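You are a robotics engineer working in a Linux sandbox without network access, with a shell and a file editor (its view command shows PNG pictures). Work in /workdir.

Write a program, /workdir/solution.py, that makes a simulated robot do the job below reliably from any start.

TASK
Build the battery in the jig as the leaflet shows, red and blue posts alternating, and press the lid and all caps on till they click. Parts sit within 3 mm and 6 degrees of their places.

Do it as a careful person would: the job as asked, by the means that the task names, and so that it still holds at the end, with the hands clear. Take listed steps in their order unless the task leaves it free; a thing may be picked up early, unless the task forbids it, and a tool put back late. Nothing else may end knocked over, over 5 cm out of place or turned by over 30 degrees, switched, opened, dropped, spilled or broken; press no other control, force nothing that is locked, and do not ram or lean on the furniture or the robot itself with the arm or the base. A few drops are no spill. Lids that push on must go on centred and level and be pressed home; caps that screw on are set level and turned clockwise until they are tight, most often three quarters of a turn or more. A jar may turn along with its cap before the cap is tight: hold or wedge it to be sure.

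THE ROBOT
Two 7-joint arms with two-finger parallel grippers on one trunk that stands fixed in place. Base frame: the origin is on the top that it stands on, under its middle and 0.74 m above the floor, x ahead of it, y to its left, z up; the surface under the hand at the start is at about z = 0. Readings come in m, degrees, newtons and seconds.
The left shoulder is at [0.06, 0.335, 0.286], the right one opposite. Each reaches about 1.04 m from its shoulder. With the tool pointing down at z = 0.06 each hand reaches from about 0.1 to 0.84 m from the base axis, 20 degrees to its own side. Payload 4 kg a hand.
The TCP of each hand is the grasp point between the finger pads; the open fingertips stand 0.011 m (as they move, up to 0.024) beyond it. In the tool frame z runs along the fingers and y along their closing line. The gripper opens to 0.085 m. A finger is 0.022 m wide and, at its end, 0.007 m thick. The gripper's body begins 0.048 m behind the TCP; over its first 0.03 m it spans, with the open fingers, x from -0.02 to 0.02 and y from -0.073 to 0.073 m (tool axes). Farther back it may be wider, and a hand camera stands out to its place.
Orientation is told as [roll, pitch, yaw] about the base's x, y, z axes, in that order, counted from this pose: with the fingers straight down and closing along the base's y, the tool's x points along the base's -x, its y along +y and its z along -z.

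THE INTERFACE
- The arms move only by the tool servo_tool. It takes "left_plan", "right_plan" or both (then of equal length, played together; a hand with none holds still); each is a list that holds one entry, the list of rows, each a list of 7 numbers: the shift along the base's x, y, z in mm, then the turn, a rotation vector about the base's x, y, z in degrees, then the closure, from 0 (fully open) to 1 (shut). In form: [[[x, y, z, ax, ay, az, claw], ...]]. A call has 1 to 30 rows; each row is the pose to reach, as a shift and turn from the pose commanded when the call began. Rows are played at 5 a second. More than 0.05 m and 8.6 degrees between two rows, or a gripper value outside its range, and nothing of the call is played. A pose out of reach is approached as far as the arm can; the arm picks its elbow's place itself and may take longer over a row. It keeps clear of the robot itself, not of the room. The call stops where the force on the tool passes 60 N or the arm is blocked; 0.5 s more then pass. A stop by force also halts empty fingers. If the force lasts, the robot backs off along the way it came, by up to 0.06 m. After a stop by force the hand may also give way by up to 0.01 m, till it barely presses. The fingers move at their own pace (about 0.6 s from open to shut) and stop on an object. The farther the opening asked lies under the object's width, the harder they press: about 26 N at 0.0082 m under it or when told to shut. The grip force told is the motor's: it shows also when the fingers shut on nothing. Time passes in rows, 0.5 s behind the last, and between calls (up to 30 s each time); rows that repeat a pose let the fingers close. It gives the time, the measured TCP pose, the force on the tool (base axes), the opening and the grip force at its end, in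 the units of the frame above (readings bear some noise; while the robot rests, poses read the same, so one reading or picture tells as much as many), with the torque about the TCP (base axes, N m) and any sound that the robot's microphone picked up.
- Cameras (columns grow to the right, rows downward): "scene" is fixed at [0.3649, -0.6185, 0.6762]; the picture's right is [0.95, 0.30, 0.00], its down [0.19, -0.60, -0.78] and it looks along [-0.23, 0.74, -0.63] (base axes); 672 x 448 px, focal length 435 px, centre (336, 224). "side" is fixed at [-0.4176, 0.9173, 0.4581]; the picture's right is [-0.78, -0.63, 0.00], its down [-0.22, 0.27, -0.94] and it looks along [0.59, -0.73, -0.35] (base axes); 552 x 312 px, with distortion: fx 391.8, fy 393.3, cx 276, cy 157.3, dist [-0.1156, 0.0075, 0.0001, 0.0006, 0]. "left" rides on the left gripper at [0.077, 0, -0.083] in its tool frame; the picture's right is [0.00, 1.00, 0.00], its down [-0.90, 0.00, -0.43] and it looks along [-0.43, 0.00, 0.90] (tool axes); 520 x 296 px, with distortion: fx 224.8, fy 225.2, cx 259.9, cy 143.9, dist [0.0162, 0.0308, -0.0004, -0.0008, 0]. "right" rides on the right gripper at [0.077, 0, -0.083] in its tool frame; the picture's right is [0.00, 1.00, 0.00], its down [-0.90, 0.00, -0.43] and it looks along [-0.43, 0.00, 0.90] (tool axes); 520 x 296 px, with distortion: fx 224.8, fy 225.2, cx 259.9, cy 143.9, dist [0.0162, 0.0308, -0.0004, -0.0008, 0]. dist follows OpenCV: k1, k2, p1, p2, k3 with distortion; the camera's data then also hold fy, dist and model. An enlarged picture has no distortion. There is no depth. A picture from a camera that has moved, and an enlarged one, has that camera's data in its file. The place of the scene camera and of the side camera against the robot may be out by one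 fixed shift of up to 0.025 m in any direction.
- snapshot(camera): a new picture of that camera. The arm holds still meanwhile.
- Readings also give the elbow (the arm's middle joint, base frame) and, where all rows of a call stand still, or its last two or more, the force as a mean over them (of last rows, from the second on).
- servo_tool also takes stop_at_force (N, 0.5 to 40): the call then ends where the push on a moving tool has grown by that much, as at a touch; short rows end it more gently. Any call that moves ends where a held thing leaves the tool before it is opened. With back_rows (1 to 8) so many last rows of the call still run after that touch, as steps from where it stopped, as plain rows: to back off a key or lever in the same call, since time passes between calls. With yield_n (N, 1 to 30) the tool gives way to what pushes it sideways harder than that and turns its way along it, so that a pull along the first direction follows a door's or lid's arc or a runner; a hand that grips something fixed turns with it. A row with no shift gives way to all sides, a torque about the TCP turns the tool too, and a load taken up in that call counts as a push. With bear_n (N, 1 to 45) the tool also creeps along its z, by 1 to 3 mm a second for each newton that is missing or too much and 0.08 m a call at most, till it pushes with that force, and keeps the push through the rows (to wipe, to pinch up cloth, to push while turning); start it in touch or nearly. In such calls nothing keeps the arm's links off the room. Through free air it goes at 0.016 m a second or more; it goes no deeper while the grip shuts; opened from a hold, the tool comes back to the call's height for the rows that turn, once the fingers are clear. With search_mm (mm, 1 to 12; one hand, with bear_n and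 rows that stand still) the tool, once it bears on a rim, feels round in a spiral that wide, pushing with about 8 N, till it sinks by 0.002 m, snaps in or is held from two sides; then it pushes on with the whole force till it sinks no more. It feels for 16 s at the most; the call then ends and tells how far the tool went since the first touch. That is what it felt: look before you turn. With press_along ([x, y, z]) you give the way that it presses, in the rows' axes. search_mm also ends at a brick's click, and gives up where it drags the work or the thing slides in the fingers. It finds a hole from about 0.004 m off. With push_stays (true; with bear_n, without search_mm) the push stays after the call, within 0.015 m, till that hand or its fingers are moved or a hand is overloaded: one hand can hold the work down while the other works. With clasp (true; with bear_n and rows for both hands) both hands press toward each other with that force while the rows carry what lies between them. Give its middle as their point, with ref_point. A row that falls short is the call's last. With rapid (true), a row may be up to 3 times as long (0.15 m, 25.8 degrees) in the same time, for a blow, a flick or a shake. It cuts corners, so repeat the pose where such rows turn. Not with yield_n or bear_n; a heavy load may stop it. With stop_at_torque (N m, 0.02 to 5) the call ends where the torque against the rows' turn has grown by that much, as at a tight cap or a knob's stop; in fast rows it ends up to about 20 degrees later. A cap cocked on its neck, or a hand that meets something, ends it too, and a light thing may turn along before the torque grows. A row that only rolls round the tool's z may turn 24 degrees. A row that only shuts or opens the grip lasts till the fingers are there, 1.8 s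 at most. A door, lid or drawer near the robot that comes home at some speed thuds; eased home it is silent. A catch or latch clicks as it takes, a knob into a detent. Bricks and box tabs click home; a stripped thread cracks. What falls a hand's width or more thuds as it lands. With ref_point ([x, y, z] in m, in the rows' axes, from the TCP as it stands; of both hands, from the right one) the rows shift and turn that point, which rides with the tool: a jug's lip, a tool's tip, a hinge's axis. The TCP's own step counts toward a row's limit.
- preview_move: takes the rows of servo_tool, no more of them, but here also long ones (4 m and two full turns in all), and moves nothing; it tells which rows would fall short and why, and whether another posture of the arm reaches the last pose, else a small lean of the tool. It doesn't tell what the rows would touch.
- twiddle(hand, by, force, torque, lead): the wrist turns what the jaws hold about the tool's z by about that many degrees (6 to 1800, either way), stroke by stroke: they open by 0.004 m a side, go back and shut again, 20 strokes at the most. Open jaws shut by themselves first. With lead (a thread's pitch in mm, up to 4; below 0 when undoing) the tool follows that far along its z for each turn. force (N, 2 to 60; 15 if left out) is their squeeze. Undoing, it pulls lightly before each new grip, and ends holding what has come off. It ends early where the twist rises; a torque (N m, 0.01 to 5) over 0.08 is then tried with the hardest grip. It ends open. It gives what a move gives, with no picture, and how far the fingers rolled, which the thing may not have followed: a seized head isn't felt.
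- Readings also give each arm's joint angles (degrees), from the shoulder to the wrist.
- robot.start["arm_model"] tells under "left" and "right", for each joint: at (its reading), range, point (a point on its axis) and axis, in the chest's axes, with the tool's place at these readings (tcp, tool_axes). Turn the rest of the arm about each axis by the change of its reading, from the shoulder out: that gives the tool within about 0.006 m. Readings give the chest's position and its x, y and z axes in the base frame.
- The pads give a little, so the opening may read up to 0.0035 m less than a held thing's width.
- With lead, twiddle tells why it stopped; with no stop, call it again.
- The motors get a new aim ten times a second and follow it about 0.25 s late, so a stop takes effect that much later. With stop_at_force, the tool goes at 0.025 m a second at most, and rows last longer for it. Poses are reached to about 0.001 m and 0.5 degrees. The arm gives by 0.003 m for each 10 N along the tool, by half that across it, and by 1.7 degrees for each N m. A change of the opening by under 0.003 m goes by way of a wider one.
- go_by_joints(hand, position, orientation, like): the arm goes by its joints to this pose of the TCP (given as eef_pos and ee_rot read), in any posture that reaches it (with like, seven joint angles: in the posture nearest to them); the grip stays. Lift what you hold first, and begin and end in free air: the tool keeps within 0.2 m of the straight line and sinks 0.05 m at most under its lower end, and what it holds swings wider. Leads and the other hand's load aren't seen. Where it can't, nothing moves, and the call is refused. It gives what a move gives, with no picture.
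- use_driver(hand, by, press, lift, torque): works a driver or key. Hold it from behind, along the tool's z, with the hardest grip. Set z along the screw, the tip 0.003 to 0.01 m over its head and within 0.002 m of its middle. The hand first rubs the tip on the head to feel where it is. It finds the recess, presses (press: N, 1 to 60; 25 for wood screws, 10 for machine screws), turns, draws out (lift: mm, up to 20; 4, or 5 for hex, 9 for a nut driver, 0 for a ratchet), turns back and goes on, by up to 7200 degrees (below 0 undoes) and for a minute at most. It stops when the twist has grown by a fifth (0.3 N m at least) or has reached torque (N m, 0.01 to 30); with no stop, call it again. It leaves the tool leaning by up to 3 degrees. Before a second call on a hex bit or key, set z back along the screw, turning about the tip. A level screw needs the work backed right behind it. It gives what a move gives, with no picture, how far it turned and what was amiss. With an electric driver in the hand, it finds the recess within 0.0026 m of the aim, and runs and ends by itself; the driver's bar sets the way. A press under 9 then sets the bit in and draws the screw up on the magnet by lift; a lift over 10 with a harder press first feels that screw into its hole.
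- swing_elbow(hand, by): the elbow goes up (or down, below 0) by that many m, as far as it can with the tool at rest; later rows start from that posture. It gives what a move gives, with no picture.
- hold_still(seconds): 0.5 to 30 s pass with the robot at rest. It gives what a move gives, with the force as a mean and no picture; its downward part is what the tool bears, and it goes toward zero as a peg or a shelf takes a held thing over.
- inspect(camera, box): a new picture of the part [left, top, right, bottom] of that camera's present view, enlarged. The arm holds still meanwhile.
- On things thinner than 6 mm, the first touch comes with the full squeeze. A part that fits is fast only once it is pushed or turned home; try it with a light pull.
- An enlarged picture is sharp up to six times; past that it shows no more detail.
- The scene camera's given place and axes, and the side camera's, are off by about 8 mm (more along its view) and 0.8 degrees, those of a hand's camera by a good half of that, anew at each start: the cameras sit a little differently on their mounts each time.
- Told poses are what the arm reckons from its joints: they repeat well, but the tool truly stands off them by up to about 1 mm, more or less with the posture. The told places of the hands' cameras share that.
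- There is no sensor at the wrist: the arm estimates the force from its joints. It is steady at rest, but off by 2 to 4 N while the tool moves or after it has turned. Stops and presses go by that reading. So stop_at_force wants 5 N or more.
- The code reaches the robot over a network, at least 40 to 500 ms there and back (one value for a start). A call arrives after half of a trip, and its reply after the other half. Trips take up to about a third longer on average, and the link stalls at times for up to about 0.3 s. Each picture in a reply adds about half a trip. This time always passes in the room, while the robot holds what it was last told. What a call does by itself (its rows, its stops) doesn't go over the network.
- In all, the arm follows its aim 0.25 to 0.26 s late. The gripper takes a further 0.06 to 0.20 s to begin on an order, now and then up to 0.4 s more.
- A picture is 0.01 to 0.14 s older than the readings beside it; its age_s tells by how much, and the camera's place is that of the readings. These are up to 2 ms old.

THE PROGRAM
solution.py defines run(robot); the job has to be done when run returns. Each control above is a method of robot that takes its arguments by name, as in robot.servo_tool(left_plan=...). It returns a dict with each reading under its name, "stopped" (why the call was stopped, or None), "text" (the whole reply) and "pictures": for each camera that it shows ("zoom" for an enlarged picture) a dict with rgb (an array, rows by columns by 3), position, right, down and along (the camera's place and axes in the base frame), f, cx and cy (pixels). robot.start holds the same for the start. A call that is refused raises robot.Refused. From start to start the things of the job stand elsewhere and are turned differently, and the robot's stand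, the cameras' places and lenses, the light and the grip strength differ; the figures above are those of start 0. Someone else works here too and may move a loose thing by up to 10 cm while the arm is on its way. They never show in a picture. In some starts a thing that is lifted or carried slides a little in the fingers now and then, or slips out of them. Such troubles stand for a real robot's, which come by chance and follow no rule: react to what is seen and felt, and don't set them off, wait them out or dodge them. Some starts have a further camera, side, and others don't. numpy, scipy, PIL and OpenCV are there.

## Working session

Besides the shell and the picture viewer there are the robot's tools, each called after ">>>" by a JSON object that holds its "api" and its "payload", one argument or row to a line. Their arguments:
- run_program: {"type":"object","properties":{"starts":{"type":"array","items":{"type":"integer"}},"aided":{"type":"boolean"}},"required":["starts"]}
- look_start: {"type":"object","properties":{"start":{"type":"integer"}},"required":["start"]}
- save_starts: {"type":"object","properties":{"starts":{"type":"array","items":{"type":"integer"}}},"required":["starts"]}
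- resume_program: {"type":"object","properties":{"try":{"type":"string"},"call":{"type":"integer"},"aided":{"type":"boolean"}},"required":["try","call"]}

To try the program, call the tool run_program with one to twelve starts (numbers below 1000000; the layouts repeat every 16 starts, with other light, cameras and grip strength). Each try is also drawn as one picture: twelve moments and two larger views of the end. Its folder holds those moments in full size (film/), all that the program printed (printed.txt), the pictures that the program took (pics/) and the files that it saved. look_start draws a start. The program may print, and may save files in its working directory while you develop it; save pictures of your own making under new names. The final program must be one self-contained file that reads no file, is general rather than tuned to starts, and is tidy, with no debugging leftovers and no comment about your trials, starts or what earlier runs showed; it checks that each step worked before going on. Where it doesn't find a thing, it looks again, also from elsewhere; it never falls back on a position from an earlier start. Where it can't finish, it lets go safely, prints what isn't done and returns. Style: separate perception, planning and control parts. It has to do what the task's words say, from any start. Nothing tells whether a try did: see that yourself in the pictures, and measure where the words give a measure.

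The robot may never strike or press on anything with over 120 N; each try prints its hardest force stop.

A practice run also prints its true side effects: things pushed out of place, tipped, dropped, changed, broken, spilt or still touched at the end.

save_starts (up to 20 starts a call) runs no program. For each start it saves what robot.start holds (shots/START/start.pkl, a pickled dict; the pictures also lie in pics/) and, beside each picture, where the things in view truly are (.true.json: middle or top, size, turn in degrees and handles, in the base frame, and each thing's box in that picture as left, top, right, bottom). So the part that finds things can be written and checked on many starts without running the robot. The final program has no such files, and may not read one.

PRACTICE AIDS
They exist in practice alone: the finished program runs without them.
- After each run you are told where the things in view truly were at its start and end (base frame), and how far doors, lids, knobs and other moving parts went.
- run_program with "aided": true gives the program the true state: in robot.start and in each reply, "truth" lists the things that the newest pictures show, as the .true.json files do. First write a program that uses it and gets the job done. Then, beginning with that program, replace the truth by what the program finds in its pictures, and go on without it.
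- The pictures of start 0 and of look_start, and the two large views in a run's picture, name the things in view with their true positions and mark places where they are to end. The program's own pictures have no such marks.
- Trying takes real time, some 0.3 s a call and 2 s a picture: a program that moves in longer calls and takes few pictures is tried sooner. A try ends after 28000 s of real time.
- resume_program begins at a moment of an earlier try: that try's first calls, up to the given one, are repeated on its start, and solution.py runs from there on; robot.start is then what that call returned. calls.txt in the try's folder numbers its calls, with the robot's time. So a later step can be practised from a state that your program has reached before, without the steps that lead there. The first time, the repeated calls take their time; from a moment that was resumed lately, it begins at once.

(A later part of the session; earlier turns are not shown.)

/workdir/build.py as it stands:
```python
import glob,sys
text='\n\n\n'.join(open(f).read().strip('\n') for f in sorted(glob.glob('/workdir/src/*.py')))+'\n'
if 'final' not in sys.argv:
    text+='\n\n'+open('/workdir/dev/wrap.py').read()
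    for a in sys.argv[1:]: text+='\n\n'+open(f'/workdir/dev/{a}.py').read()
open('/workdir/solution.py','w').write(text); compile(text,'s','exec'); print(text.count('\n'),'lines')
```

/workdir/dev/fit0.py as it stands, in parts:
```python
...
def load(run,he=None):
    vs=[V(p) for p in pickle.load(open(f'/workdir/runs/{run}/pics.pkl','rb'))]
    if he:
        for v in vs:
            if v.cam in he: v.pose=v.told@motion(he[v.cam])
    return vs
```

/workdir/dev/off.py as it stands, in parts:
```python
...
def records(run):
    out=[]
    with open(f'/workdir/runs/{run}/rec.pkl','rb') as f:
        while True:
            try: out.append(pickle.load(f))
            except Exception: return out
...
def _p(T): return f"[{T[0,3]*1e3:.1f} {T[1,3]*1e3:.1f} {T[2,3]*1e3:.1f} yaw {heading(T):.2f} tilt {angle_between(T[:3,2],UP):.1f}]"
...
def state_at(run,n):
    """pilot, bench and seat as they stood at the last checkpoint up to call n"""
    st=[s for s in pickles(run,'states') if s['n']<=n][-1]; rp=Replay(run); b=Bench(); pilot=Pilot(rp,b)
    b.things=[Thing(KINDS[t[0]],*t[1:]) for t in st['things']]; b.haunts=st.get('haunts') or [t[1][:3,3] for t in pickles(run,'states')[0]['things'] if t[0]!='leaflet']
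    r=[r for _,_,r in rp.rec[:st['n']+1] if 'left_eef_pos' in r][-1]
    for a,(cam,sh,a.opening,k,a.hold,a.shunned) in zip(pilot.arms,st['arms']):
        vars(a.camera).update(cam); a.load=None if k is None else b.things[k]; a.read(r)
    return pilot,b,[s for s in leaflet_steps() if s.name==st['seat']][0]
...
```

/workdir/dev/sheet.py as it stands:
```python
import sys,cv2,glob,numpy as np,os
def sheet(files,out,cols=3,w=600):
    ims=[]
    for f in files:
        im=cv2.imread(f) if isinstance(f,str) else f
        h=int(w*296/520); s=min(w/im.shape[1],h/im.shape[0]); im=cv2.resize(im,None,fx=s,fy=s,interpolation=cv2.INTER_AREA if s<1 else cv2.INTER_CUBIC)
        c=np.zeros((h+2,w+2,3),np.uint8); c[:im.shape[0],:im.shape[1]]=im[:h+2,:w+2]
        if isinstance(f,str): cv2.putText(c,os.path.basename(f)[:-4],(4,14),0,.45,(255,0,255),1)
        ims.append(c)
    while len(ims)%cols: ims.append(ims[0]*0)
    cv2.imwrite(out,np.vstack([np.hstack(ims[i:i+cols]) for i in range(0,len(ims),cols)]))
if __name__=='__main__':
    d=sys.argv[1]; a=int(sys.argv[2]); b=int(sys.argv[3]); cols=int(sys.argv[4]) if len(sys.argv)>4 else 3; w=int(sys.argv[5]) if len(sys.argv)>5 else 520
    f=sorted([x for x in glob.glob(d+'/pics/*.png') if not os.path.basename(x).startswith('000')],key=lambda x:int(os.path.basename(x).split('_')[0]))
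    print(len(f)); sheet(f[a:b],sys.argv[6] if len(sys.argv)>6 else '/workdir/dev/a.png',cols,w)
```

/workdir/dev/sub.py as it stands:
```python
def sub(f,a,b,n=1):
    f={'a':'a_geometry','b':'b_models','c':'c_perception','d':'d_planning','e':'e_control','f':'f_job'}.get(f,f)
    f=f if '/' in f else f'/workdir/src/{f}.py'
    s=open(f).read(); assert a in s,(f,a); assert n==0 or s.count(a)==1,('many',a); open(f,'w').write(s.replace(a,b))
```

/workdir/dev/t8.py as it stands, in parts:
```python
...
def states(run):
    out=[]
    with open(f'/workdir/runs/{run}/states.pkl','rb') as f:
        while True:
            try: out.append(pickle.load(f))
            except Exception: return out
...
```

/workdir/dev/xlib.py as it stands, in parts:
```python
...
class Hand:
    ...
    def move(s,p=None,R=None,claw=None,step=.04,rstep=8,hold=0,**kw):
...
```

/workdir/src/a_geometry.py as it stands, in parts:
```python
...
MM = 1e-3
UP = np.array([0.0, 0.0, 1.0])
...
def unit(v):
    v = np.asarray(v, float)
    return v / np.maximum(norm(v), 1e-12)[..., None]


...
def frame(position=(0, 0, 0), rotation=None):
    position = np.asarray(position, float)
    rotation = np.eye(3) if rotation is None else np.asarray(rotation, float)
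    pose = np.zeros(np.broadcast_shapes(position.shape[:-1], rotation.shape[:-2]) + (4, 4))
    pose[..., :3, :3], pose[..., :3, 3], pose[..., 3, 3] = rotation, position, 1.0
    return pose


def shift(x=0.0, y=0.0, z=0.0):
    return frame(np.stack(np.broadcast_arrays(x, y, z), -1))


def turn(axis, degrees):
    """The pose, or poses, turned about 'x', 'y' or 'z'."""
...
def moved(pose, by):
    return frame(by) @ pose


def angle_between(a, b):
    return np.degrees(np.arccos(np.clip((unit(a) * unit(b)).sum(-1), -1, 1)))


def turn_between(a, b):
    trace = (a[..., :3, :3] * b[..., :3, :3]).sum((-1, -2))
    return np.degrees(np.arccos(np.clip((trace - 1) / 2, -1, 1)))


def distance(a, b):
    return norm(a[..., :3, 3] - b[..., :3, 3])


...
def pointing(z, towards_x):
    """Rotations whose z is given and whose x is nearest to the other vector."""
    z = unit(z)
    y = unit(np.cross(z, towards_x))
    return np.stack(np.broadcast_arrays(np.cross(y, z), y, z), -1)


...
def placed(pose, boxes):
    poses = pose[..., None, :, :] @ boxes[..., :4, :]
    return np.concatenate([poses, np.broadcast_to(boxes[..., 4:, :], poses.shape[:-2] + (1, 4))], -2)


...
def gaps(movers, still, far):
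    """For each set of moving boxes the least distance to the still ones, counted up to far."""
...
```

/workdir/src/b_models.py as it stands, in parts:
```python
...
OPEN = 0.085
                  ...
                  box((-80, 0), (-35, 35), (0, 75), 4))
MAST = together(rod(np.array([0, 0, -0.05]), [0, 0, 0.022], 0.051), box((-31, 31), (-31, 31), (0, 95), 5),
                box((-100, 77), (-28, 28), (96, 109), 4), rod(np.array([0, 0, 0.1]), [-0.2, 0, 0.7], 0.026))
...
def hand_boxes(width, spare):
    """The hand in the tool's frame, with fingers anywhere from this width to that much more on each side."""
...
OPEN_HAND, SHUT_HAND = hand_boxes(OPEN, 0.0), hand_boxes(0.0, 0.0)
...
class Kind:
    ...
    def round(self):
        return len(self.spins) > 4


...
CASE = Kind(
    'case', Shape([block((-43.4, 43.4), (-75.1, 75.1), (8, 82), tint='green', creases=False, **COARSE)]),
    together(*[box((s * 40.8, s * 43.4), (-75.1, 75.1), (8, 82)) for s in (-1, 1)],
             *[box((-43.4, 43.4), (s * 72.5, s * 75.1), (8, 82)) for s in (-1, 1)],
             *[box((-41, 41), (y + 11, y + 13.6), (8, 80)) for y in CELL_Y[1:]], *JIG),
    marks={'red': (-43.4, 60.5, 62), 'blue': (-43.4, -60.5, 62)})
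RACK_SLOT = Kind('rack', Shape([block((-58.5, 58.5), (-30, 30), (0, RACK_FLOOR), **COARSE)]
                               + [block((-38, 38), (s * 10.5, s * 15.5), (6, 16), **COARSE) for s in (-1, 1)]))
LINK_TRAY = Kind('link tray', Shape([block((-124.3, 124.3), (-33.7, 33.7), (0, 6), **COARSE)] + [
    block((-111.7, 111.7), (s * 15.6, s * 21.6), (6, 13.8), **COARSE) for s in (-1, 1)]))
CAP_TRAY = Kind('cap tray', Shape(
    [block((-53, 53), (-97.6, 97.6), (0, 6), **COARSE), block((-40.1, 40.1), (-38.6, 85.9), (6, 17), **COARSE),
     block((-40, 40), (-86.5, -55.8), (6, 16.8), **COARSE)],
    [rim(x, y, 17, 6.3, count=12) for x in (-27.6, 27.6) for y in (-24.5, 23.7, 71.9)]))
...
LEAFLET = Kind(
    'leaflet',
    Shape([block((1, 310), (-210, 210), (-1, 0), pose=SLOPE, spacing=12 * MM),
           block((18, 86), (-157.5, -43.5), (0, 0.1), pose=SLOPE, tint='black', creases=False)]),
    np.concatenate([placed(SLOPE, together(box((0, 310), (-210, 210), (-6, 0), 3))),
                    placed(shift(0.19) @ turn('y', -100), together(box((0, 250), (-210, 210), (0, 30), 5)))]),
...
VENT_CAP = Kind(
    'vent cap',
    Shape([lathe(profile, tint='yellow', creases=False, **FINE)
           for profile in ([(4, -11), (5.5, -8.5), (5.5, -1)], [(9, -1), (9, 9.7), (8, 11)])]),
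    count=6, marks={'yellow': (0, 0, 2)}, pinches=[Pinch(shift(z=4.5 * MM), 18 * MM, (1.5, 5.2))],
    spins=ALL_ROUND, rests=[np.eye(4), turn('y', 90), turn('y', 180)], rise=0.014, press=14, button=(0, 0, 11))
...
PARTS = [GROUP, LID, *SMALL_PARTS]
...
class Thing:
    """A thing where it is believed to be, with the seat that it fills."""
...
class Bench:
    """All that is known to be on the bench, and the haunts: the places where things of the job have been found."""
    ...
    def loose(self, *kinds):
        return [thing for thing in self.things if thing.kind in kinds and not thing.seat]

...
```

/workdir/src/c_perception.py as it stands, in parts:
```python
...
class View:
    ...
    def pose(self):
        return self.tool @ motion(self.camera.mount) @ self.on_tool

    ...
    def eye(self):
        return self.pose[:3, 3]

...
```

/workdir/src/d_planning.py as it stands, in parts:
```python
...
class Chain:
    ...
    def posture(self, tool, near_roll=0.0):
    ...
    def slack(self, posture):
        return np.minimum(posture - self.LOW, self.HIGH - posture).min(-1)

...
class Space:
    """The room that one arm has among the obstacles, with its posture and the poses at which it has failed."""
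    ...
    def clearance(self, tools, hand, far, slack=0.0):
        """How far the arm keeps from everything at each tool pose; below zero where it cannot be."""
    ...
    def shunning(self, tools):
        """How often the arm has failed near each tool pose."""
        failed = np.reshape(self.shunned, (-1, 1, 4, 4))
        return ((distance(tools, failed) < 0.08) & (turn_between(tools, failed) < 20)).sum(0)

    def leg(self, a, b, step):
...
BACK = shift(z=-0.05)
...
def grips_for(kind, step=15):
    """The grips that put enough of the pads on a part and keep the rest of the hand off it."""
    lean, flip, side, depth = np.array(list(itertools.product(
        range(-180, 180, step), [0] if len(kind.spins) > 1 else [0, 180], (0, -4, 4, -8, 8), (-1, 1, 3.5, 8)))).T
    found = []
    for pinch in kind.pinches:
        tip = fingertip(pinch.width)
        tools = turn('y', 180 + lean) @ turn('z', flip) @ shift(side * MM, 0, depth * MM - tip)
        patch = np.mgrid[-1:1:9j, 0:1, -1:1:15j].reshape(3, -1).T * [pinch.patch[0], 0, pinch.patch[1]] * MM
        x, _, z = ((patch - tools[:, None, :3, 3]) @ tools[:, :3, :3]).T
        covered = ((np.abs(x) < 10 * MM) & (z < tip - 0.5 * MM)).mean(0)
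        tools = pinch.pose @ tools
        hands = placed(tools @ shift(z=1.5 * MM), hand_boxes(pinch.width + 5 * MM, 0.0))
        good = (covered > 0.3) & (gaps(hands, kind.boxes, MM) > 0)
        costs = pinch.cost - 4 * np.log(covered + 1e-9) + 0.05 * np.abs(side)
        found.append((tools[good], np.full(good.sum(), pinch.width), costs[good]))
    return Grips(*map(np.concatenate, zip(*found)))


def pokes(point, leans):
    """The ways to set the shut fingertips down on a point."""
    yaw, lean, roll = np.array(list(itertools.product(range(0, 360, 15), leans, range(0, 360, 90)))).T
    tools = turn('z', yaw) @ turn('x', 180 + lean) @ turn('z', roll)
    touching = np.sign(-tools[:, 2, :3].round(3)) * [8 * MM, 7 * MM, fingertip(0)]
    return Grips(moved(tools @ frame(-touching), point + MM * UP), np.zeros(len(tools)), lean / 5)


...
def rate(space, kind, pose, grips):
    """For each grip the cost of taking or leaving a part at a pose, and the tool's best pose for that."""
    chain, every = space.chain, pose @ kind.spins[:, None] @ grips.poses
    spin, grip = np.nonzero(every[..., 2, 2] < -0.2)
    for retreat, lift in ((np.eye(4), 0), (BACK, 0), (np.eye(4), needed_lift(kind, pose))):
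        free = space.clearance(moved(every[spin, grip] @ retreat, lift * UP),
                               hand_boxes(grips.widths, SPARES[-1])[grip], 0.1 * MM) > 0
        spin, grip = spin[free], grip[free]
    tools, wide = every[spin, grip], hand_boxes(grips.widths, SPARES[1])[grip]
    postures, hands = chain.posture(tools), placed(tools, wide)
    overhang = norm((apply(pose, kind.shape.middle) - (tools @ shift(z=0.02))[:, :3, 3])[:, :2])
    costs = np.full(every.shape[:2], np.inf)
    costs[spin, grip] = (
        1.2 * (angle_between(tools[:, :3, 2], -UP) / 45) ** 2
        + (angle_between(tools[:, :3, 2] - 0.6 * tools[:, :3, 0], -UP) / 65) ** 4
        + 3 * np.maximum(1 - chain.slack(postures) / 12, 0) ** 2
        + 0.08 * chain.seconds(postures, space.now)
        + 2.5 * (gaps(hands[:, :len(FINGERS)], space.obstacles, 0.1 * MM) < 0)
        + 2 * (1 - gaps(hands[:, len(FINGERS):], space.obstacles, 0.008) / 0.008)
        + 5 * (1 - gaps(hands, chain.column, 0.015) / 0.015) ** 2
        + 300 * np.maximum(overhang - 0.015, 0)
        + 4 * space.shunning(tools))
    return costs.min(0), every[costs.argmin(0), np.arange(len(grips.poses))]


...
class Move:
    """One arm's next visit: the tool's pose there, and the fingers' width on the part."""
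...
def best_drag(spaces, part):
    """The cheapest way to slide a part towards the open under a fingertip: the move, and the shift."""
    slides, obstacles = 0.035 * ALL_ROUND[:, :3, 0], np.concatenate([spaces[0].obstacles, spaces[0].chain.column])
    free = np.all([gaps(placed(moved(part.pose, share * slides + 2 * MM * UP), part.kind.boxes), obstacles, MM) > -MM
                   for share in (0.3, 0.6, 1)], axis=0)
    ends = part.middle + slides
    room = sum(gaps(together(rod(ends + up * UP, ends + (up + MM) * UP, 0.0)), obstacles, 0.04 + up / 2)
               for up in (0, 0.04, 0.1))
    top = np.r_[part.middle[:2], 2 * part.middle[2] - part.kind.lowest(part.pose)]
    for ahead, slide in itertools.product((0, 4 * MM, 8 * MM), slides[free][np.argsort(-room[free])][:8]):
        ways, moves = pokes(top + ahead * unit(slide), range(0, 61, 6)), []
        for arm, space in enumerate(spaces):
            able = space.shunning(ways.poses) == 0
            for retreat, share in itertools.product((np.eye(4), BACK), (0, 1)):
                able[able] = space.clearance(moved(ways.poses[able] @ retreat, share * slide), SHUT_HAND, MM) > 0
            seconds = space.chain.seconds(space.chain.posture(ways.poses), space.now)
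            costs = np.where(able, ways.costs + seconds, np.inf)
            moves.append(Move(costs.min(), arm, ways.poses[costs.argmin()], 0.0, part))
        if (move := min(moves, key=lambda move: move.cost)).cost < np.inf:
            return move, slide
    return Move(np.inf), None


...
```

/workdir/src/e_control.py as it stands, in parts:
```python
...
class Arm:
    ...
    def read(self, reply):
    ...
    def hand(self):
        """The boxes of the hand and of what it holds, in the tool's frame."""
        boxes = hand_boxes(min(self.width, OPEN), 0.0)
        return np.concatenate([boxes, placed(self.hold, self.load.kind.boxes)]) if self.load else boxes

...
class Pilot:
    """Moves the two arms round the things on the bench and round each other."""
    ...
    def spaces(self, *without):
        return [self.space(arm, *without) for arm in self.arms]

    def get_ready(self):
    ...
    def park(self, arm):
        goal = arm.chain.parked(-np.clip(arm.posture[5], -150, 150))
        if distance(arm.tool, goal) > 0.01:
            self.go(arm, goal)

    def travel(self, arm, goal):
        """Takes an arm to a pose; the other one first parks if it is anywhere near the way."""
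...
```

View /tmp/s.png

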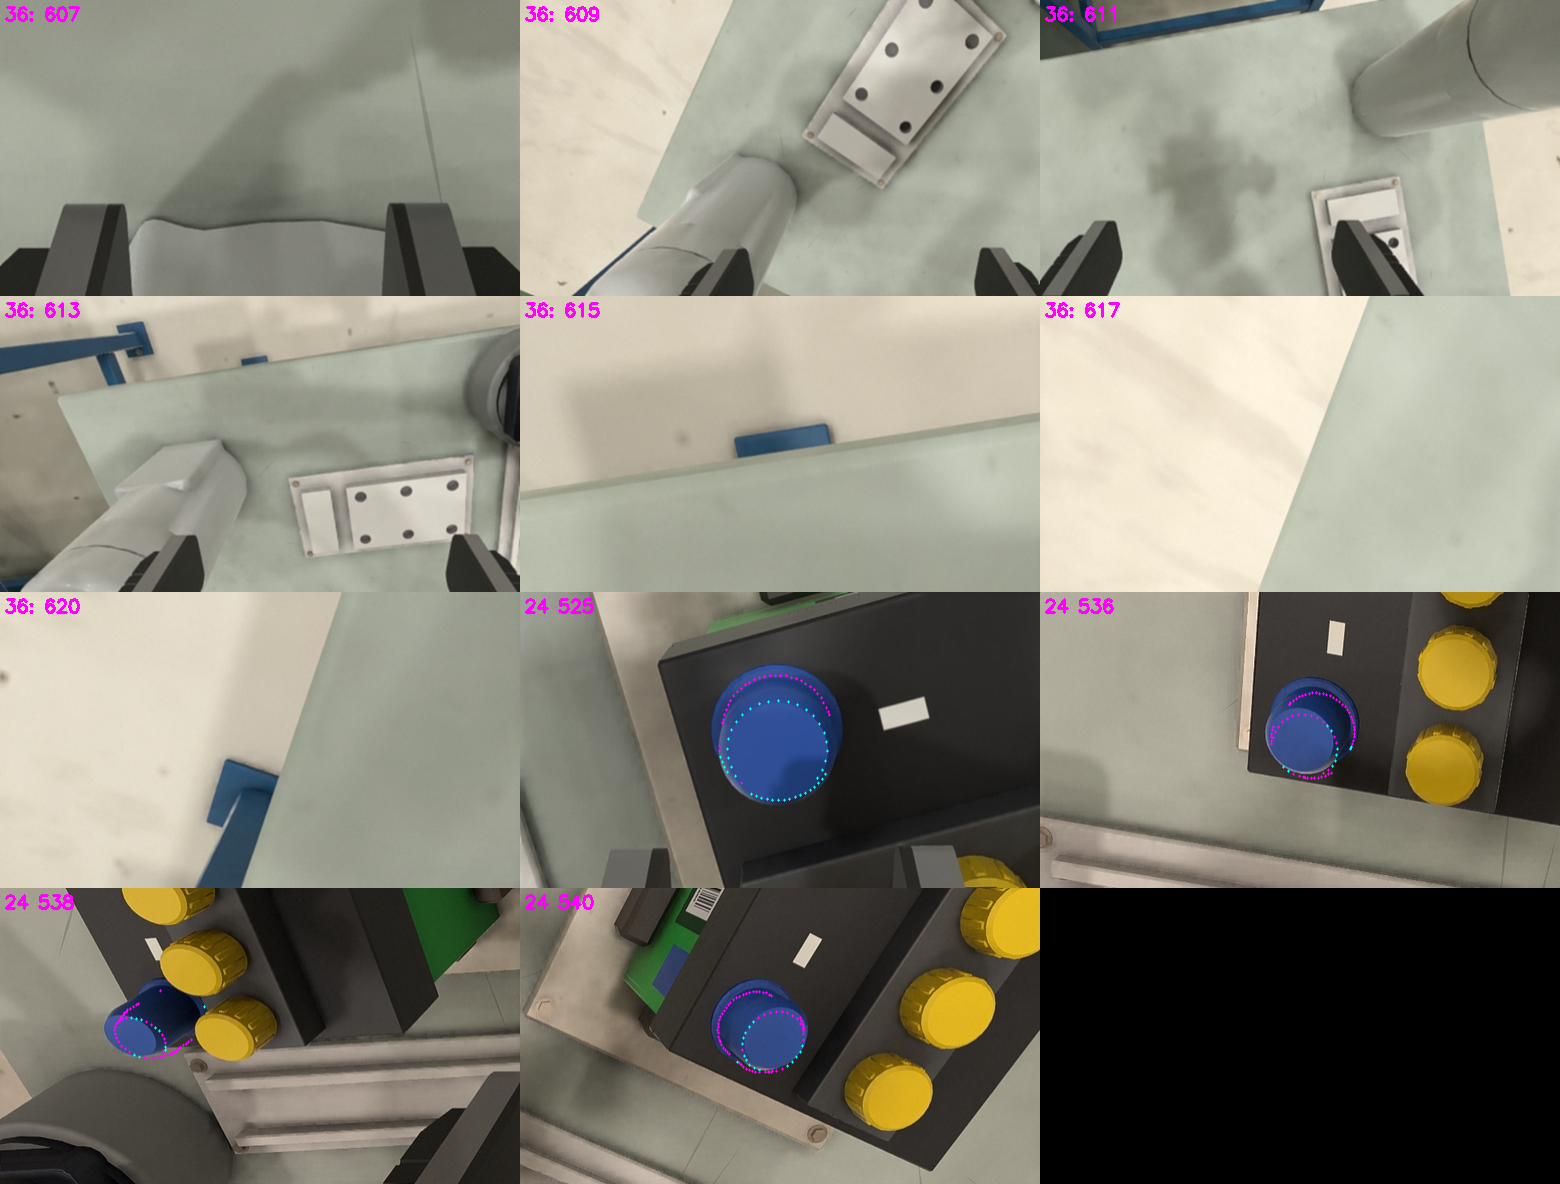

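View /workdir/runs/025_start36/film.png

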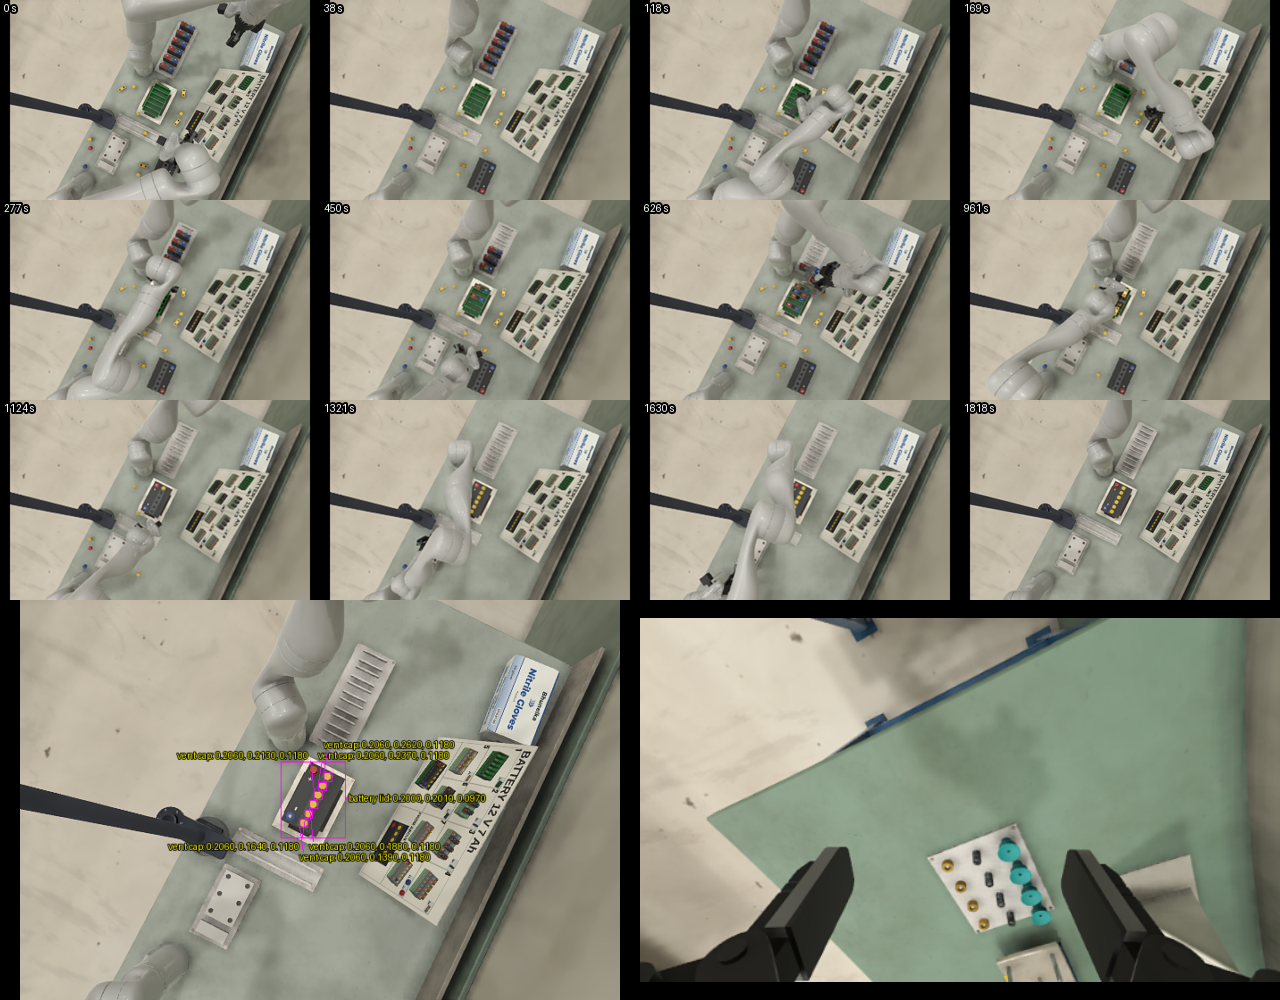

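```bash
cd /workdir && grep -h -A4 'take .* vent cap \[7[0-9]\.. -[12]' runs/019_start21/log.txt runs/024_start37/log.txt | cut -c1-170; grep -l "robot's body" runs/*/log.txt | while read f; do echo $f $(grep -c "robot's body" $f); done; grep -h 'out of reach' runs/0[12]*/log.txt | sed 's/.*(row [0-9]*: //; s/; short.*//' | sort | uniq -c | sort -rn | head; cat > /tmp/v.py <<'E'
import sys; sys.path.insert(0,'dev')
from off import *
pilot,b,seat=state_at('025_start37',484)
part=b.loose(VENT_CAP)[0]; print(_p(part.pose))
for step in (15,5):
  for sp in pilot.spaces(part):
    g=grips_for(VENT_CAP,step); c,t=rate(sp,VENT_CAP,part.pose,g); ok=np.isfinite(c); print(step,ok.sum(),len(c),[(round(c[k],1),int(angle_between(t[k][:3,2],-UP)),t[k][:3,2].round(2)) for k in np.argsort(c)[:4] if ok[k]])
R=records('025_start37'); a=pilot.arms[1]
for n in (490,494,498,502):
    a.read(R[n][2]); H=placed(a.tool,a.hand()); print(n,a.tool[:3,2],a.tool[:3,0]); print((np.array([gaps(H[:,None],MAST[[k]],.1) for k in range(4)])*1e3).round())
E
python3 /tmp/v.py
```

```text
836s #396 take right vent cap [73.2 -18.9 11.0 yaw -104.7 tilt 0.0] w 18 lean 60 in tool [-11.9  -0.   25.5]
850s #399   swing_elbow right [20.8, 16.8, -42.2, 89.4, 11.7, 84.2, 91.2]
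858s #401   swing_elbow right [73.0, 69.8, -1.1, 64.1, -11.1, 105.1, 169.6]
858s #401 go right [102.3 33.0 59.3 yaw -119.7 tilt 119.9] q [ 73  70  -1  64 -11 105 170] 
858s #402   refit  vent cap sup 1.00 [72.5 -17.7 11.1 yaw -104.7 tilt 0.3] moved [-0.7  1.2  0.1] [ 0.  -0.3  0.1] 
--
862s #404 take right vent cap [72.5 -17.7 11.0 yaw -104.7 tilt 0.0] w 18 lean 55 in tool [ 0.3  0.  25.8]
868s #405 go right [103.0 37.1 54.2 yaw -119.5 tilt 125.0] q [ 66  68 -18  67   0  98 160] 
868s #406   refit  vent cap sup 0.98 [72.3 -17.9 11.1 yaw -104.7 tilt 1.5] moved [-0.2 -0.2  0.1] [-0.7 -0.9 -1. ] 
874s #408 set_fingers 0.0 -> 17.7 F [0.1, -1.7, 0.6] 
875s #409 advance vent cap of cell 6
--
1220s #544 take right vent cap [73.7 -18.3 11.0 yaw -78.7 tilt 0.0] w 18 lean 60 in tool [-11.9   0.   25.5]
1230s #546   swing_elbow right [26.0, 14.5, -36.6, 104.2, 11.0, 73.7, -41.6]
1237s #548   swing_elbow right [19.5, 13.5, -40.7, 91.7, 9.5, 81.3, 93.3]
1244s #550   swing_elbow right [65.0, 70.2, -13.7, 65.4, -5.1, 102.5, 160.9]
1244s #550 go right [106.6 31.1 59.1 yaw -123.8 tilt 120.0] q [ 65  70 -14  65  -5 102 161] 
runs/009_start3/log.txt 3
runs/018_start15/log.txt 1
runs/019_start21/log.txt 1
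runs/025_start37/log.txt 30
     32 the arm would meet the robot's body
      1 the arm would meet the other arm
      1 right 5.2 [ 0.3699 -0.2734  0.3588] [89.0, -5.0, 74.7, 98.3, 4.8, 83.0, 165.1] [  10.    0.   97.   -0.   83. -170.] dev [-0.0075  0.0303  0.0005] None ['right hand out of reach, approached as far as the arm can: row 1']
      1 left 3.0 [0.4506 0.0882 0.35  ] [28.9, 20.4, -4.1, 73.5, 1.4, 86.1, 147.1] [-32.  20.  74.  -0.  86. 148.] dev [-0.0071 -0.0106  0.0006] None ['left hand out of reach, approached as far as the arm can: row 1']
      1 joint 6 at its end (1 is at the shoulder)
      1 <run_path>.Trouble: the left arm was held up: out of reach
      1 42s #20 __init__ TROUBLE the left arm was held up: out of reach 
      1 1248s #558 __init__ TROUBLE the left arm was held up: out of reach 
      1     raise Trouble(f"the {self.side} arm was held up: {reply['stopped'] or 'out of reach'}")Traceback (most recent call last):
  File "/tmp/v.py", line 4, in <module>
    part=b.loose(VENT_CAP)[0]; print(_p(part.pose))
                                     ^^
NameError: name '_p' is not defined. Did you mean: 'np'?
```

```bash
cd /workdir && sed -i 's/from off import \*/from off import *\nfrom off import _p/' /tmp/v.py && python3 /tmp/v.py; grep -B3 "robot's body" runs/018_start15/log.txt runs/019_start21/log.txt | cut -c1-220; grep -A8 '1244s #550 go' runs/024_start37/log.txt | cut -c1-150
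```

```text
[73.7 -18.4 11.0 yaw -146.78 tilt 0.0]
15 0 410 []
15 6 410 [(np.float64(6.2), 60, array([-0.39, -0.77, -0.5 ])), (np.float64(6.7), 60, array([-0.39, -0.77, -0.5 ])), (np.float64(6.7), 60, array([-0.39, -0.77, -0.5 ])), (np.float64(6.9), 60, array([-0.39, -0.77, -0.5 ]))]
5 0 1226 []
5 12 1226 [(np.float64(5.8), 55, array([-0.37, -0.73, -0.57])), (np.float64(6.2), 60, array([-0.39, -0.77, -0.5 ])), (np.float64(6.3), 55, array([-0.37, -0.73, -0.57])), (np.float64(6.3), 55, array([-0.37, -0.73, -0.57]))]
490 [-0.3891 -0.7737 -0.5   ] [-0.2247 -0.4467  0.866 ]
[[ 34.  35.  50.   7.   4.  15.  23.  37.  88.  83. 100.  85. 100.]
 [ 44.  46.  57.  19.  16.  12.   9.  23.  88.  57.  95.  71. 100.]
 [ 42.  40.  30.  38.  36.  17.  15.  14.  76.  18.  72.  40. 100.]
 [ 78.  78.  75.  58.  54.  40.  39.  46. 100.  68. 100.  93. 100.]]
494 [-0.3891 -0.7737 -0.5   ] [-0.2247 -0.4467  0.866 ]
[[ 33.  34.  49.   6.   3.  14.  22.  37.  87.  82. 100.  84. 100.]
 [ 43.  45.  56.  18.  15.  11.   8.  22.  87.  57.  95.  70. 100.]
 [ 41.  40.  29.  38.  35.  16.  14.  13.  76.  17.  72.  39. 100.]
 [ 77.  77.  74.  57.  53.  39.  38.  46. 100.  67. 100.  93. 100.]]
498 [-0.3963 -0.771  -0.4985] [-0.2279 -0.4434  0.8669]
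[[ 34.  35.  49.   7.   3.  13.  21.  36.  87.  82. 100.  84. 100.]
 [ 43.  45.  57.  18.  15.  11.   7.  21.  87.  57.  94.  70. 100.]
 [ 41.  40.  29.  38.  35.  16.  14.  13.  75.  16.  71.  38. 100.]
 [ 78.  77.  74.  57.  53.  39.  37.  45. 100.  67. 100.  92. 100.]]
502 [-0.392  -0.7713 -0.5014] [-0.2191 -0.4511  0.8652]
[[ 33.  35.  49.   6.   3.  13.  21.  36.  87.  82. 100.  84. 100.]
 [ 43.  46.  57.  18.  15.  11.   8.  21.  87.  57.  94.  70. 100.]
 [ 42.  41.  30.  38.  36.  16.  14.  14.  76.  16.  71.  38. 100.]
 [ 78.  78.  75.  57.  53.  39.  38.  45. 100.  67. 100.  92. 100.]]
runs/018_start15/log.txt-877s #434 go left [55.1 -82.9 68.5 yaw 114.4 tilt 150.0] q [ 70  54 -27  81   9  76 150] 
runs/018_start15/log.txt-877s #436   refit  cell link sup 0.88 [43.3 -53.6 4.6 yaw 24.3 tilt 178.2] moved [ 1.  -0.  -0.4] [1.5 0.3 0.9]  err [-0.7  0.4 -0.4] true tilt 0 yaw -156.0
runs/018_start15/log.txt-882s #438 set_fingers 0.0 -> 40.8 F [1.1, -0.9, 1.7] 
runs/018_start15/log.txt:883s #439   reply [0.0467, -0.0601, 0.0407] F [0.5, 0.6, -0.3] w 0.0408 left hand out of reach, approached as far as the arm can: row 4 (row 4: the arm would meet the robot's body; short by 0.004
--
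runs/019_start21/log.txt-858s #401   swing_elbow right [73.0, 69.8, -1.1, 64.1, -11.1, 105.1, 169.6]
runs/019_start21/log.txt-858s #401 go right [102.3 33.0 59.3 yaw -119.7 tilt 119.9] q [ 73  70  -1  64 -11 105 170] 
runs/019_start21/log.txt-858s #402   refit  vent cap sup 1.00 [72.5 -17.7 11.1 yaw -104.7 tilt 0.3] moved [-0.7  1.2  0.1] [ 0.  -0.3  0.1] 
runs/019_start21/log.txt:861s #403   reply [0.0835, -0.0003, 0.0361] F [0.5, -0.1, 1.1] w 0.0213 right hand out of reach, approached as far as the arm can: row 11 (row 11: the arm would meet the robot's body; short by 0.
1244s #550 go right [106.6 31.1 59.1 yaw -123.8 tilt 120.0] q [ 65  70 -14  65  -5 102 161] 
1244s #551   refit  vent cap sup 0.98 [72.9 -18.1 11.1 yaw -78.7 tilt 0.0] moved [-0.8  0.3  0.1] [0. 0. 0.] 
1249s #553 set_fingers 0.0 -> 17.5 F [2.1, 0.4, -0.9] 
1250s #554 advance vent cap of cell 6
1250s #554 put right seat [206.7 -162.7 117.1 yaw 179.7 tilt 0.0] lean 60
1260s #556 go right [218.9 -175.2 174.9 yaw 135.3 tilt 119.8] q [ -2  36   6 125 -36  78 170] cpu 1.1
1260s #557   refit held vent cap sup 0.83 [206.9 -162.0 151.4 yaw 179.9 tilt 1.8] moved [0.6 0.3 0.7] [-0.1 -2.  -0.2] 
1260s #558   refit  lid sup 0.84 [200.1 -99.8 76.9 yaw -0.1 tilt 0.0] moved [-0.9  1.4 -0.4] [ 0.1 -0.  -0.1] 
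1264s #560   reply [0.2193, -0.1751, 0.1439] F [-0.4, 1.0, -0.9] w 0.0175 heard: snap | stopped in row 5 (right hand): the force on the tool changed b
```

```bash
cd /workdir && cat > dev/pm.py <<'E'
def _run(robot):
    st = pickle.load(open('/workdir/runs/025_start37/states.pkl', 'rb'))
    kinds = {k.name: k for k in [CASE, RACK_SLOT, LINK_TRAY, CAP_TRAY, LEAFLET] + PARTS}
    bench = Bench(); pilot = Pilot(robot, bench); pilot.get_ready()
    bench.things = [Thing(kinds[n], p) for n, p, f in st['things'] if n != 'plate group']; bench.haunts = st['haunts']
    arm = pilot.arms[1]; arm.opening = 0.021; out = []
    print(robot.start['arm_model']['right']['range'])
    rng = np.random.default_rng(0)
    pilot.park(pilot.arms[0])
    pilot.travel(arm, frame([0.13, 0.06, 0.2], pointing([-0.3, -0.6, -0.7], UP)))
    sp = Space(arm.chain, MAST, arm.posture, [])
    while len(out) < 260:
        az, lean, roll = rng.uniform(30, 95), rng.uniform(20, 65), rng.uniform(-60, 60) * rng.integers(2)
        z = -np.array([np.cos(np.radians(az)) * np.sin(np.radians(lean)), np.sin(np.radians(az)) * np.sin(np.radians(lean)), np.cos(np.radians(lean))])
        T = frame([rng.uniform(.03, .12), rng.uniform(-.03, .1), rng.uniform(.025, .07)], pointing(z, UP)) @ turn('z', roll)
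        g = gaps(placed(T, arm.hand())[None], MAST, .05)[0]
        if not -0.004 < g < 0.014 or arm.chain.slack(arm.chain.posture(T)) < 0: continue
        d = T[:3, 3] - arm.tool[:3, 3]; r = Rotation.from_matrix(T[:3, :3] @ arm.tool[:3, :3].T).as_rotvec(degrees=True)
        rows = [[*((d - T[:3, 2] * b) / MM), *r, 1 - arm.opening / OPEN] for b in (0.06, 0)]
        rep = robot.preview_move(right_plan=[np.array(rows).tolist()])
        out.append((T, rep['text']))
    pickle.dump(out, open('pm.pkl', 'wb'))
    for T, t in out[:3]: print(t[:400])
E
python3 build.py pm
```

```text
2228 lines
```

>>> {"api": "run_program", "payload": {
  "starts": [37],
  "aided": true
}}

```text
start 37: the program ran to its end; ended at 106 s after 269 calls; force stops 0; side effects: none; picture: runs/026_start37/film.png
truly, at the start (base frame, m): plate group middle [0.17, 0.31, 0.05], turned -90.0 degrees; plate group middle [0.17, 0.262, 0.05], turned -90.0 degrees; plate group middle [0.17, 0.214, 0.05], turned -90.0 degrees; plate group middle [0.17, 0.166, 0.05], turned -90.0 degrees; plate group middle [0.17, 0.118, 0.05], turned -90.0 degrees; plate group middle [0.17, 0.07, 0.05], turned -90.0 degrees; cell link middle [0.272, -0.439, 0.005], turned 88.0 degrees; cell link middle [0.064, -0.154, 0.005], turned -82.0 degrees; cell link middle [0.037, -0.587, 0.005], turned -106.0 degrees; cell link middle [0.216, -0.47, 0.005], turned -54.0 degrees; cell link middle [0.225, -0.353, 0.005], turned 59.0 degrees; battery lid middle [0.408, -0.42, 0.02], turned 88.0 degrees; vent cap middle [0.072, -0.019, 0.011], turned 26.0 degrees; vent cap middle [0.329, -0.192, 0.011], turned -107.0 degrees; vent cap middle [0.335, -0.148, 0.011], turned -19.0 degrees; vent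 cap middle [0.389, -0.277, 0.011], turned 56.0 degrees
truly, at the end (base frame, m): plate group middle [0.17, 0.31, 0.05], turned -90.0 degrees; plate group middle [0.17, 0.262, 0.05], turned -90.0 degrees; plate group middle [0.17, 0.214, 0.05], turned -90.0 degrees; plate group middle [0.17, 0.166, 0.05], turned -90.0 degrees; plate group middle [0.17, 0.118, 0.05], turned -90.0 degrees; plate group middle [0.17, 0.07, 0.05], turned -90.0 degrees; cell link middle [0.272, -0.439, 0.005], turned 88.0 degrees; cell link middle [0.064, -0.154, 0.005], turned -82.0 degrees; cell link middle [0.037, -0.587, 0.005], turned -106.0 degrees; cell link middle [0.216, -0.47, 0.005], turned -54.0 degrees; cell link middle [0.225, -0.353, 0.005], turned 59.0 degrees; battery lid middle [0.408, -0.42, 0.02], turned 88.0 degrees; vent cap middle [0.072, -0.019, 0.011], turned 26.0 degrees; vent cap middle [0.329, -0.192, 0.011], turned -107.0 degrees; vent cap middle [0.335, -0.148, 0.011], turned -19.0 degrees; vent cap middle [0.389, -0.277, 0.011], turned 56.0 degrees
[[-175.0, 175.0], [-126.0, 126.0], [-175.0, 175.0], [2.0, 145.0], [-175.0, 175.0], [-117.0, 117.0], [-175.0, 175.0]]
right hand would fall short: row 2 (row 2: the arm would meet the robot's body; short by 0.008 m and 0.0 degrees; no clear posture reaches the last pose from here; it does with the tool turned by [0.0, 25.0, -17.0] degrees about the base axes)
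every row is in reach
right hand would fall short: row 1, 2 (row 1: the arm would meet the other arm; short by 0.092 m and 20.0 degrees; no clear posture reaches the last pose from here; it does with the tool turned by [10.0, 13.0, -25.0] degrees about the base axes)
```

```bash
cd /workdir && cat > /tmp/v.py <<'E'
import sys,re; sys.path.insert(0,'dev')
from off import *
O=pickle.load(open('runs/026_start37/pm.pkl','rb'))
H=hand_boxes(.021,0.); rows=[]
for T,t in O:
    if 'every row' in t: y=0
    elif "row 2: the arm would meet the robot's body" in t: y=1
    else: continue
    G=np.array([gaps(placed(T,H)[:,None],MAST[[k]],.1) for k in range(4)])*1e3
    rows.append((y,G))
Y=np.array([r[0] for r in rows]); G=np.array([r[1] for r in rows]); print(len(Y),Y.sum())
print('least gap among allowed, per mast piece x hand box'); print(G[Y==0].min(0).round(1))
lim=G[Y==0].min(0)
un=[g for g in G[Y==1] if not (g<np.minimum(lim,12)).any()]
print(len(un))
for g in un:
    o=np.argsort(g.ravel())[:3]; print([(int(k//13),int(k%13),round(float(g.ravel()[k]),1)) for k in o])
for lo in range(-4,14,2):
    m=(G.min((1,2))>=lo)&(G.min((1,2))<lo+2); print(lo,m.sum(),Y[m].sum())
E
python3 /tmp/v.py
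```

```text
205 17
least gap among allowed, per mast piece x hand box
[[ -0.5   2.2  21.3  -2.7  -1.1   9.2  13.2  23.5  84.4  55.7 100.   79.  100. ]
 [  0.4   3.4   5.2  -0.6   2.8   5.5   2.6   1.1  80.5  18.1  70.4  46.6 100. ]
 [  7.5   6.7  -3.6  10.    5.9  -3.6  -3.7  -3.9  54.1  -1.7  49.7  11.  100. ]
 [ 38.9  38.7  28.5  34.2  34.   28.7  21.6  13.1  94.9  -2.7  25.9  58.3 100. ]]
7
[(0, 3, -0.5), (0, 4, 3.8), (2, 6, 10.2)]
[(0, 4, 0.9), (0, 3, 4.0), (1, 5, 6.4)]
[(0, 3, -1.5), (2, 2, 2.9), (0, 4, 3.3)]
[(2, 6, -0.4), (2, 7, -0.2), (2, 5, 1.6)]
[(1, 3, -0.0), (0, 3, 0.0), (0, 0, 1.4)]
[(0, 3, -1.7), (1, 3, 0.3), (0, 0, 3.1)]
[(0, 0, -0.4), (0, 3, 0.9), (0, 1, 5.6)]
-4 23 6
-2 25 9
0 27 2
2 22 0
4 29 0
6 17 0
8 21 0
10 21 0
12 20 0
```

```bash
cd /workdir && cat > /tmp/e.py <<'E'
exec(open('dev/sub.py').read())
sub('b','[0, 0, 0.022], 0.051)','[0, 0, 0.022], 0.053)')
sub('d','''    lean, flip, side, depth = np.array(list(itertools.product(
        range(-180, 180, step), [0] if len(kind.spins) > 1 else [0, 180], (0, -4, 4, -8, 8), (-1, 1, 3.5, 8)))).T
''','''    spin, lean, flip, side, depth = np.array(list(itertools.product(
        range(0, 15, step) if kind.round else [0], range(-180, 180, step), [0] if len(kind.spins) > 1 else [0, 180],
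        (0, -4, 4, -8, 8), (-1, 1, 3.5, 8)))).T
''')
sub('d',"        tools = pinch.pose @ tools\n","        tools = turn('z', spin) @ pinch.pose @ tools\n")
sub('d','''        """How often the arm has failed near each tool pose."""
        failed = np.reshape(self.shunned, (-1, 1, 4, 4))
        return ((distance(tools, failed) < 0.08) & (turn_between(tools, failed) < 20)).sum(0)
''','''        """For each tool pose a cost for the arm's failures near it."""
        failed = np.reshape(self.shunned, (-1, 1, 4, 4))
        return 8 * np.maximum(1 - distance(tools, failed) / 0.1 - turn_between(tools, failed) / 30, 0).sum(0)
''')
sub('d','+ 4 * space.shunning(tools))','+ space.shunning(tools))')
sub('d','''    for ahead, slide in itertools.product((0, 4 * MM, 8 * MM), slides[free][np.argsort(-room[free])][:8]):
        ways, moves = pokes(top + ahead * unit(slide), range(0, 61, 6)), []
        for arm, space in enumerate(spaces):
            able = space.shunning(ways.poses) == 0
            for retreat, share in itertools.product((np.eye(4), BACK), (0, 1)):
                able[able] = space.clearance(moved(ways.poses[able] @ retreat, share * slide), SHUT_HAND, MM) > 0
            seconds = space.chain.seconds(space.chain.posture(ways.poses), space.now)
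            costs = np.where(able, ways.costs + seconds, np.inf)
            moves.append(Move(costs.min(), arm, ways.poses[costs.argmin()], 0.0, part))
        if (move := min(moves, key=lambda move: move.cost)).cost < np.inf:
            return move, slide
    return Move(np.inf), None
''','''    offers = [(Move(np.inf), None)]
    for ahead, (rank, slide) in itertools.product((0, 4, 8), enumerate(slides[free][np.argsort(-room[free])][:8])):
        ways = pokes(top + ahead * MM * unit(slide), range(0, 61, 6))
        for arm, space in enumerate(spaces):
            able = np.ones(len(ways.poses), bool)
            for retreat, share in itertools.product((np.eye(4), BACK), (0, 1)):
                able[able] = space.clearance(moved(ways.poses[able] @ retreat, share * slide), SHUT_HAND, MM) > 0
            seconds = space.chain.seconds(space.chain.posture(ways.poses), space.now)
            costs = np.where(able, ways.costs + seconds + space.shunning(ways.poses) + 2 * rank + 3 * ahead, np.inf)
            offers.append((Move(costs.min(), arm, ways.poses[costs.argmin()], 0.0, part), slide))
    return min(offers, key=lambda offer: offer[0].cost)
''')
E
python3 /tmp/e.py; cat > /tmp/v.py <<'E'
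import sys; sys.path.insert(0,'dev')
from off import *
from off import _p
pilot,b,seat=state_at('025_start37',484)
part=b.loose(VENT_CAP)[0]; P=part.pose
for d in ((0,0),(-1.5,.7),(-2.5,1.5)):
  part.pose=shift(d[0]*MM,d[1]*MM)@P; print(_p(part.pose))
  for step in (15,5):
   for sp in pilot.spaces(part):
    t0=time.time(); g=grips_for(VENT_CAP,step); c,t=rate(sp,VENT_CAP,part.pose,g); ok=np.isfinite(c); print(step,ok.sum(),len(c),round(time.time()-t0,1),[(float(round(c[k],1)),int(angle_between(t[k][:3,2],-UP)),round(np.degrees(np.arctan2(-t[k][1,2],-t[k][0,2])))) for k in np.argsort(c)[:5] if ok[k]])
  t0=time.time(); m,s=best_drag(pilot.spaces(part),part); print(m.cost,m.arm,s,time.time()-t0)
E
python3 /tmp/v.py; cat dev/t13.py; python3 dev/t13.py
```

```text
[73.7 -18.4 11.0 yaw -146.78 tilt 0.0]
15 0 410 0.2 []
15 0 410 0.2 []
5 0 3678 1.7 []
5 3 3678 1.3 [(4.9, 55, 58), (6.7, 60, 53), (6.9, 60, 53)]
29.80415271875427 1 [0.0338 0.0091 0.    ] 2.145772695541382
[72.2 -17.7 11.0 yaw -146.78 tilt 0.0]
15 0 410 0.2 []
15 0 410 0.1 []
5 0 3678 1.5 []
5 0 3678 1.2 []
27.80264759495574 1 [0.0338 0.0091 0.    ] 2.1178433895111084
[71.2 -16.9 11.0 yaw -146.78 tilt 0.0]
15 0 410 0.2 []
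15 0 410 0.1 []
5 0 3678 1.6 []
5 0 3678 1.3 []
25.8017439606552 1 [0.035 0.    0.   ] 2.206178665161133
import sys; sys.path.insert(0,'dev')
from off import *
run='021_start24'
V,_,_=loaded(run); pilot,bench,seat=state_at(run,435); sc=Scout(pilot,bench)
vs=[V[n] for n in (437,439,442)]
spots=sc.new_spots(vs,[]); print(spots)
k,f=find_small([LINK,VENT_CAP],spots[0],vs,bench.in_sight(),bench.boxes()); print(k.name,f.support,f.pose)
t=Target(spots[0].point,.035)
for arm in pilot.arms: print(best_viewpoint(pilot.space(arm),arm.camera,[t],np.concatenate([bench.boxes(),pilot.other(arm).body()]))[:2])
for th in bench.loose(VENT_CAP): bench.things.remove(th)
part=bench.add(k,settled(k,f.pose)); F=Fitter(pilot,sc,bench,seat)
F.take=lambda arm,part,tool,w: print('take',arm.side,tool,w); F.drag=lambda p: print('drag',best_drag(pilot.spaces(p),p))

for i in range(4):
    t=time.time(); m,sl=best_drag(pilot.spaces(part),part); print(time.time()-t,m.cost,m.arm,sl)
    if m.tool is None: break
    a=pilot.arms[m.arm]; print(m.tool[:3,2],m.tool[:3,3],a.chain.posture(m.tool),pilot.space(a).route(m.tool@BACK,SHUT_HAND) is not None,pilot.space(a).route(m.tool@BACK,OPEN_HAND) is not None); a.shunned.append(m.tool)
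[Spot(tint='yellow', point=array([0.0188, 0.2809, 0.0085]), votes=np.float64(1.99999279441386))]
vent cap 0.9765258215962441 [[-0.2311 -0.8913 -0.3901  0.0192]
 [-0.0875 -0.3803  0.9207  0.2794]
 [-0.969   0.2469  0.0099  0.0075]
 [ 0.      0.      0.      1.    ]]
(np.float64(0.040022974083781415), array([[-0.2801,  0.9511, -0.1306,  0.2236],
       [ 0.8619,  0.309 ,  0.4019,  0.1828],
       [ 0.4226,  0.    , -0.9063,  0.16  ],
       [ 0.    ,  0.    ,  0.    ,  1.    ]]))
(np.float64(0.18986283620813799), array([[-0.3686,  0.9135, -0.1719,  0.1145],
       [ 0.828 ,  0.4067,  0.3861,  0.1872],
       [ 0.4226,  0.    , -0.9063,  0.16  ],
       [ 0.    ,  0.    ,  0.    ,  1.    ]]))
1.3693006038665771 26.919272274338127 0 [-0.0091 -0.0338  0.    ]
[-0.1923  0.7178 -0.6691] [0.0214 0.2634 0.0411] [ -85.872    49.1373  136.1097  -11.8928   42.8559 -178.5469] True True
1.2434751987457275 27.05626056841902 0 [-0.0091 -0.0338  0.    ]
[-0.1923  0.7178 -0.6691] [0.0216 0.2628 0.0404] [-85.847   49.2706 135.9731 -11.8649  42.8585 -88.5511] True True
1.2087485790252686 28.45768514637153 0 [-0.0091 -0.0338  0.    ]
[ 0.5255  0.5255 -0.6691] [0.0088 0.2662 0.0404] [-133.3748   49.0452  132.0991    1.6553   46.8562  -90.0445] False False
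1.249650239944458 28.917747590017363 0 [-0.0091 -0.0338  0.    ]
[-0.3716  0.6436 -0.6691] [0.0248 0.2641 0.0404] [-73.2709  49.5781 138.3848 -15.2989  40.2814  92.8193] True True
```

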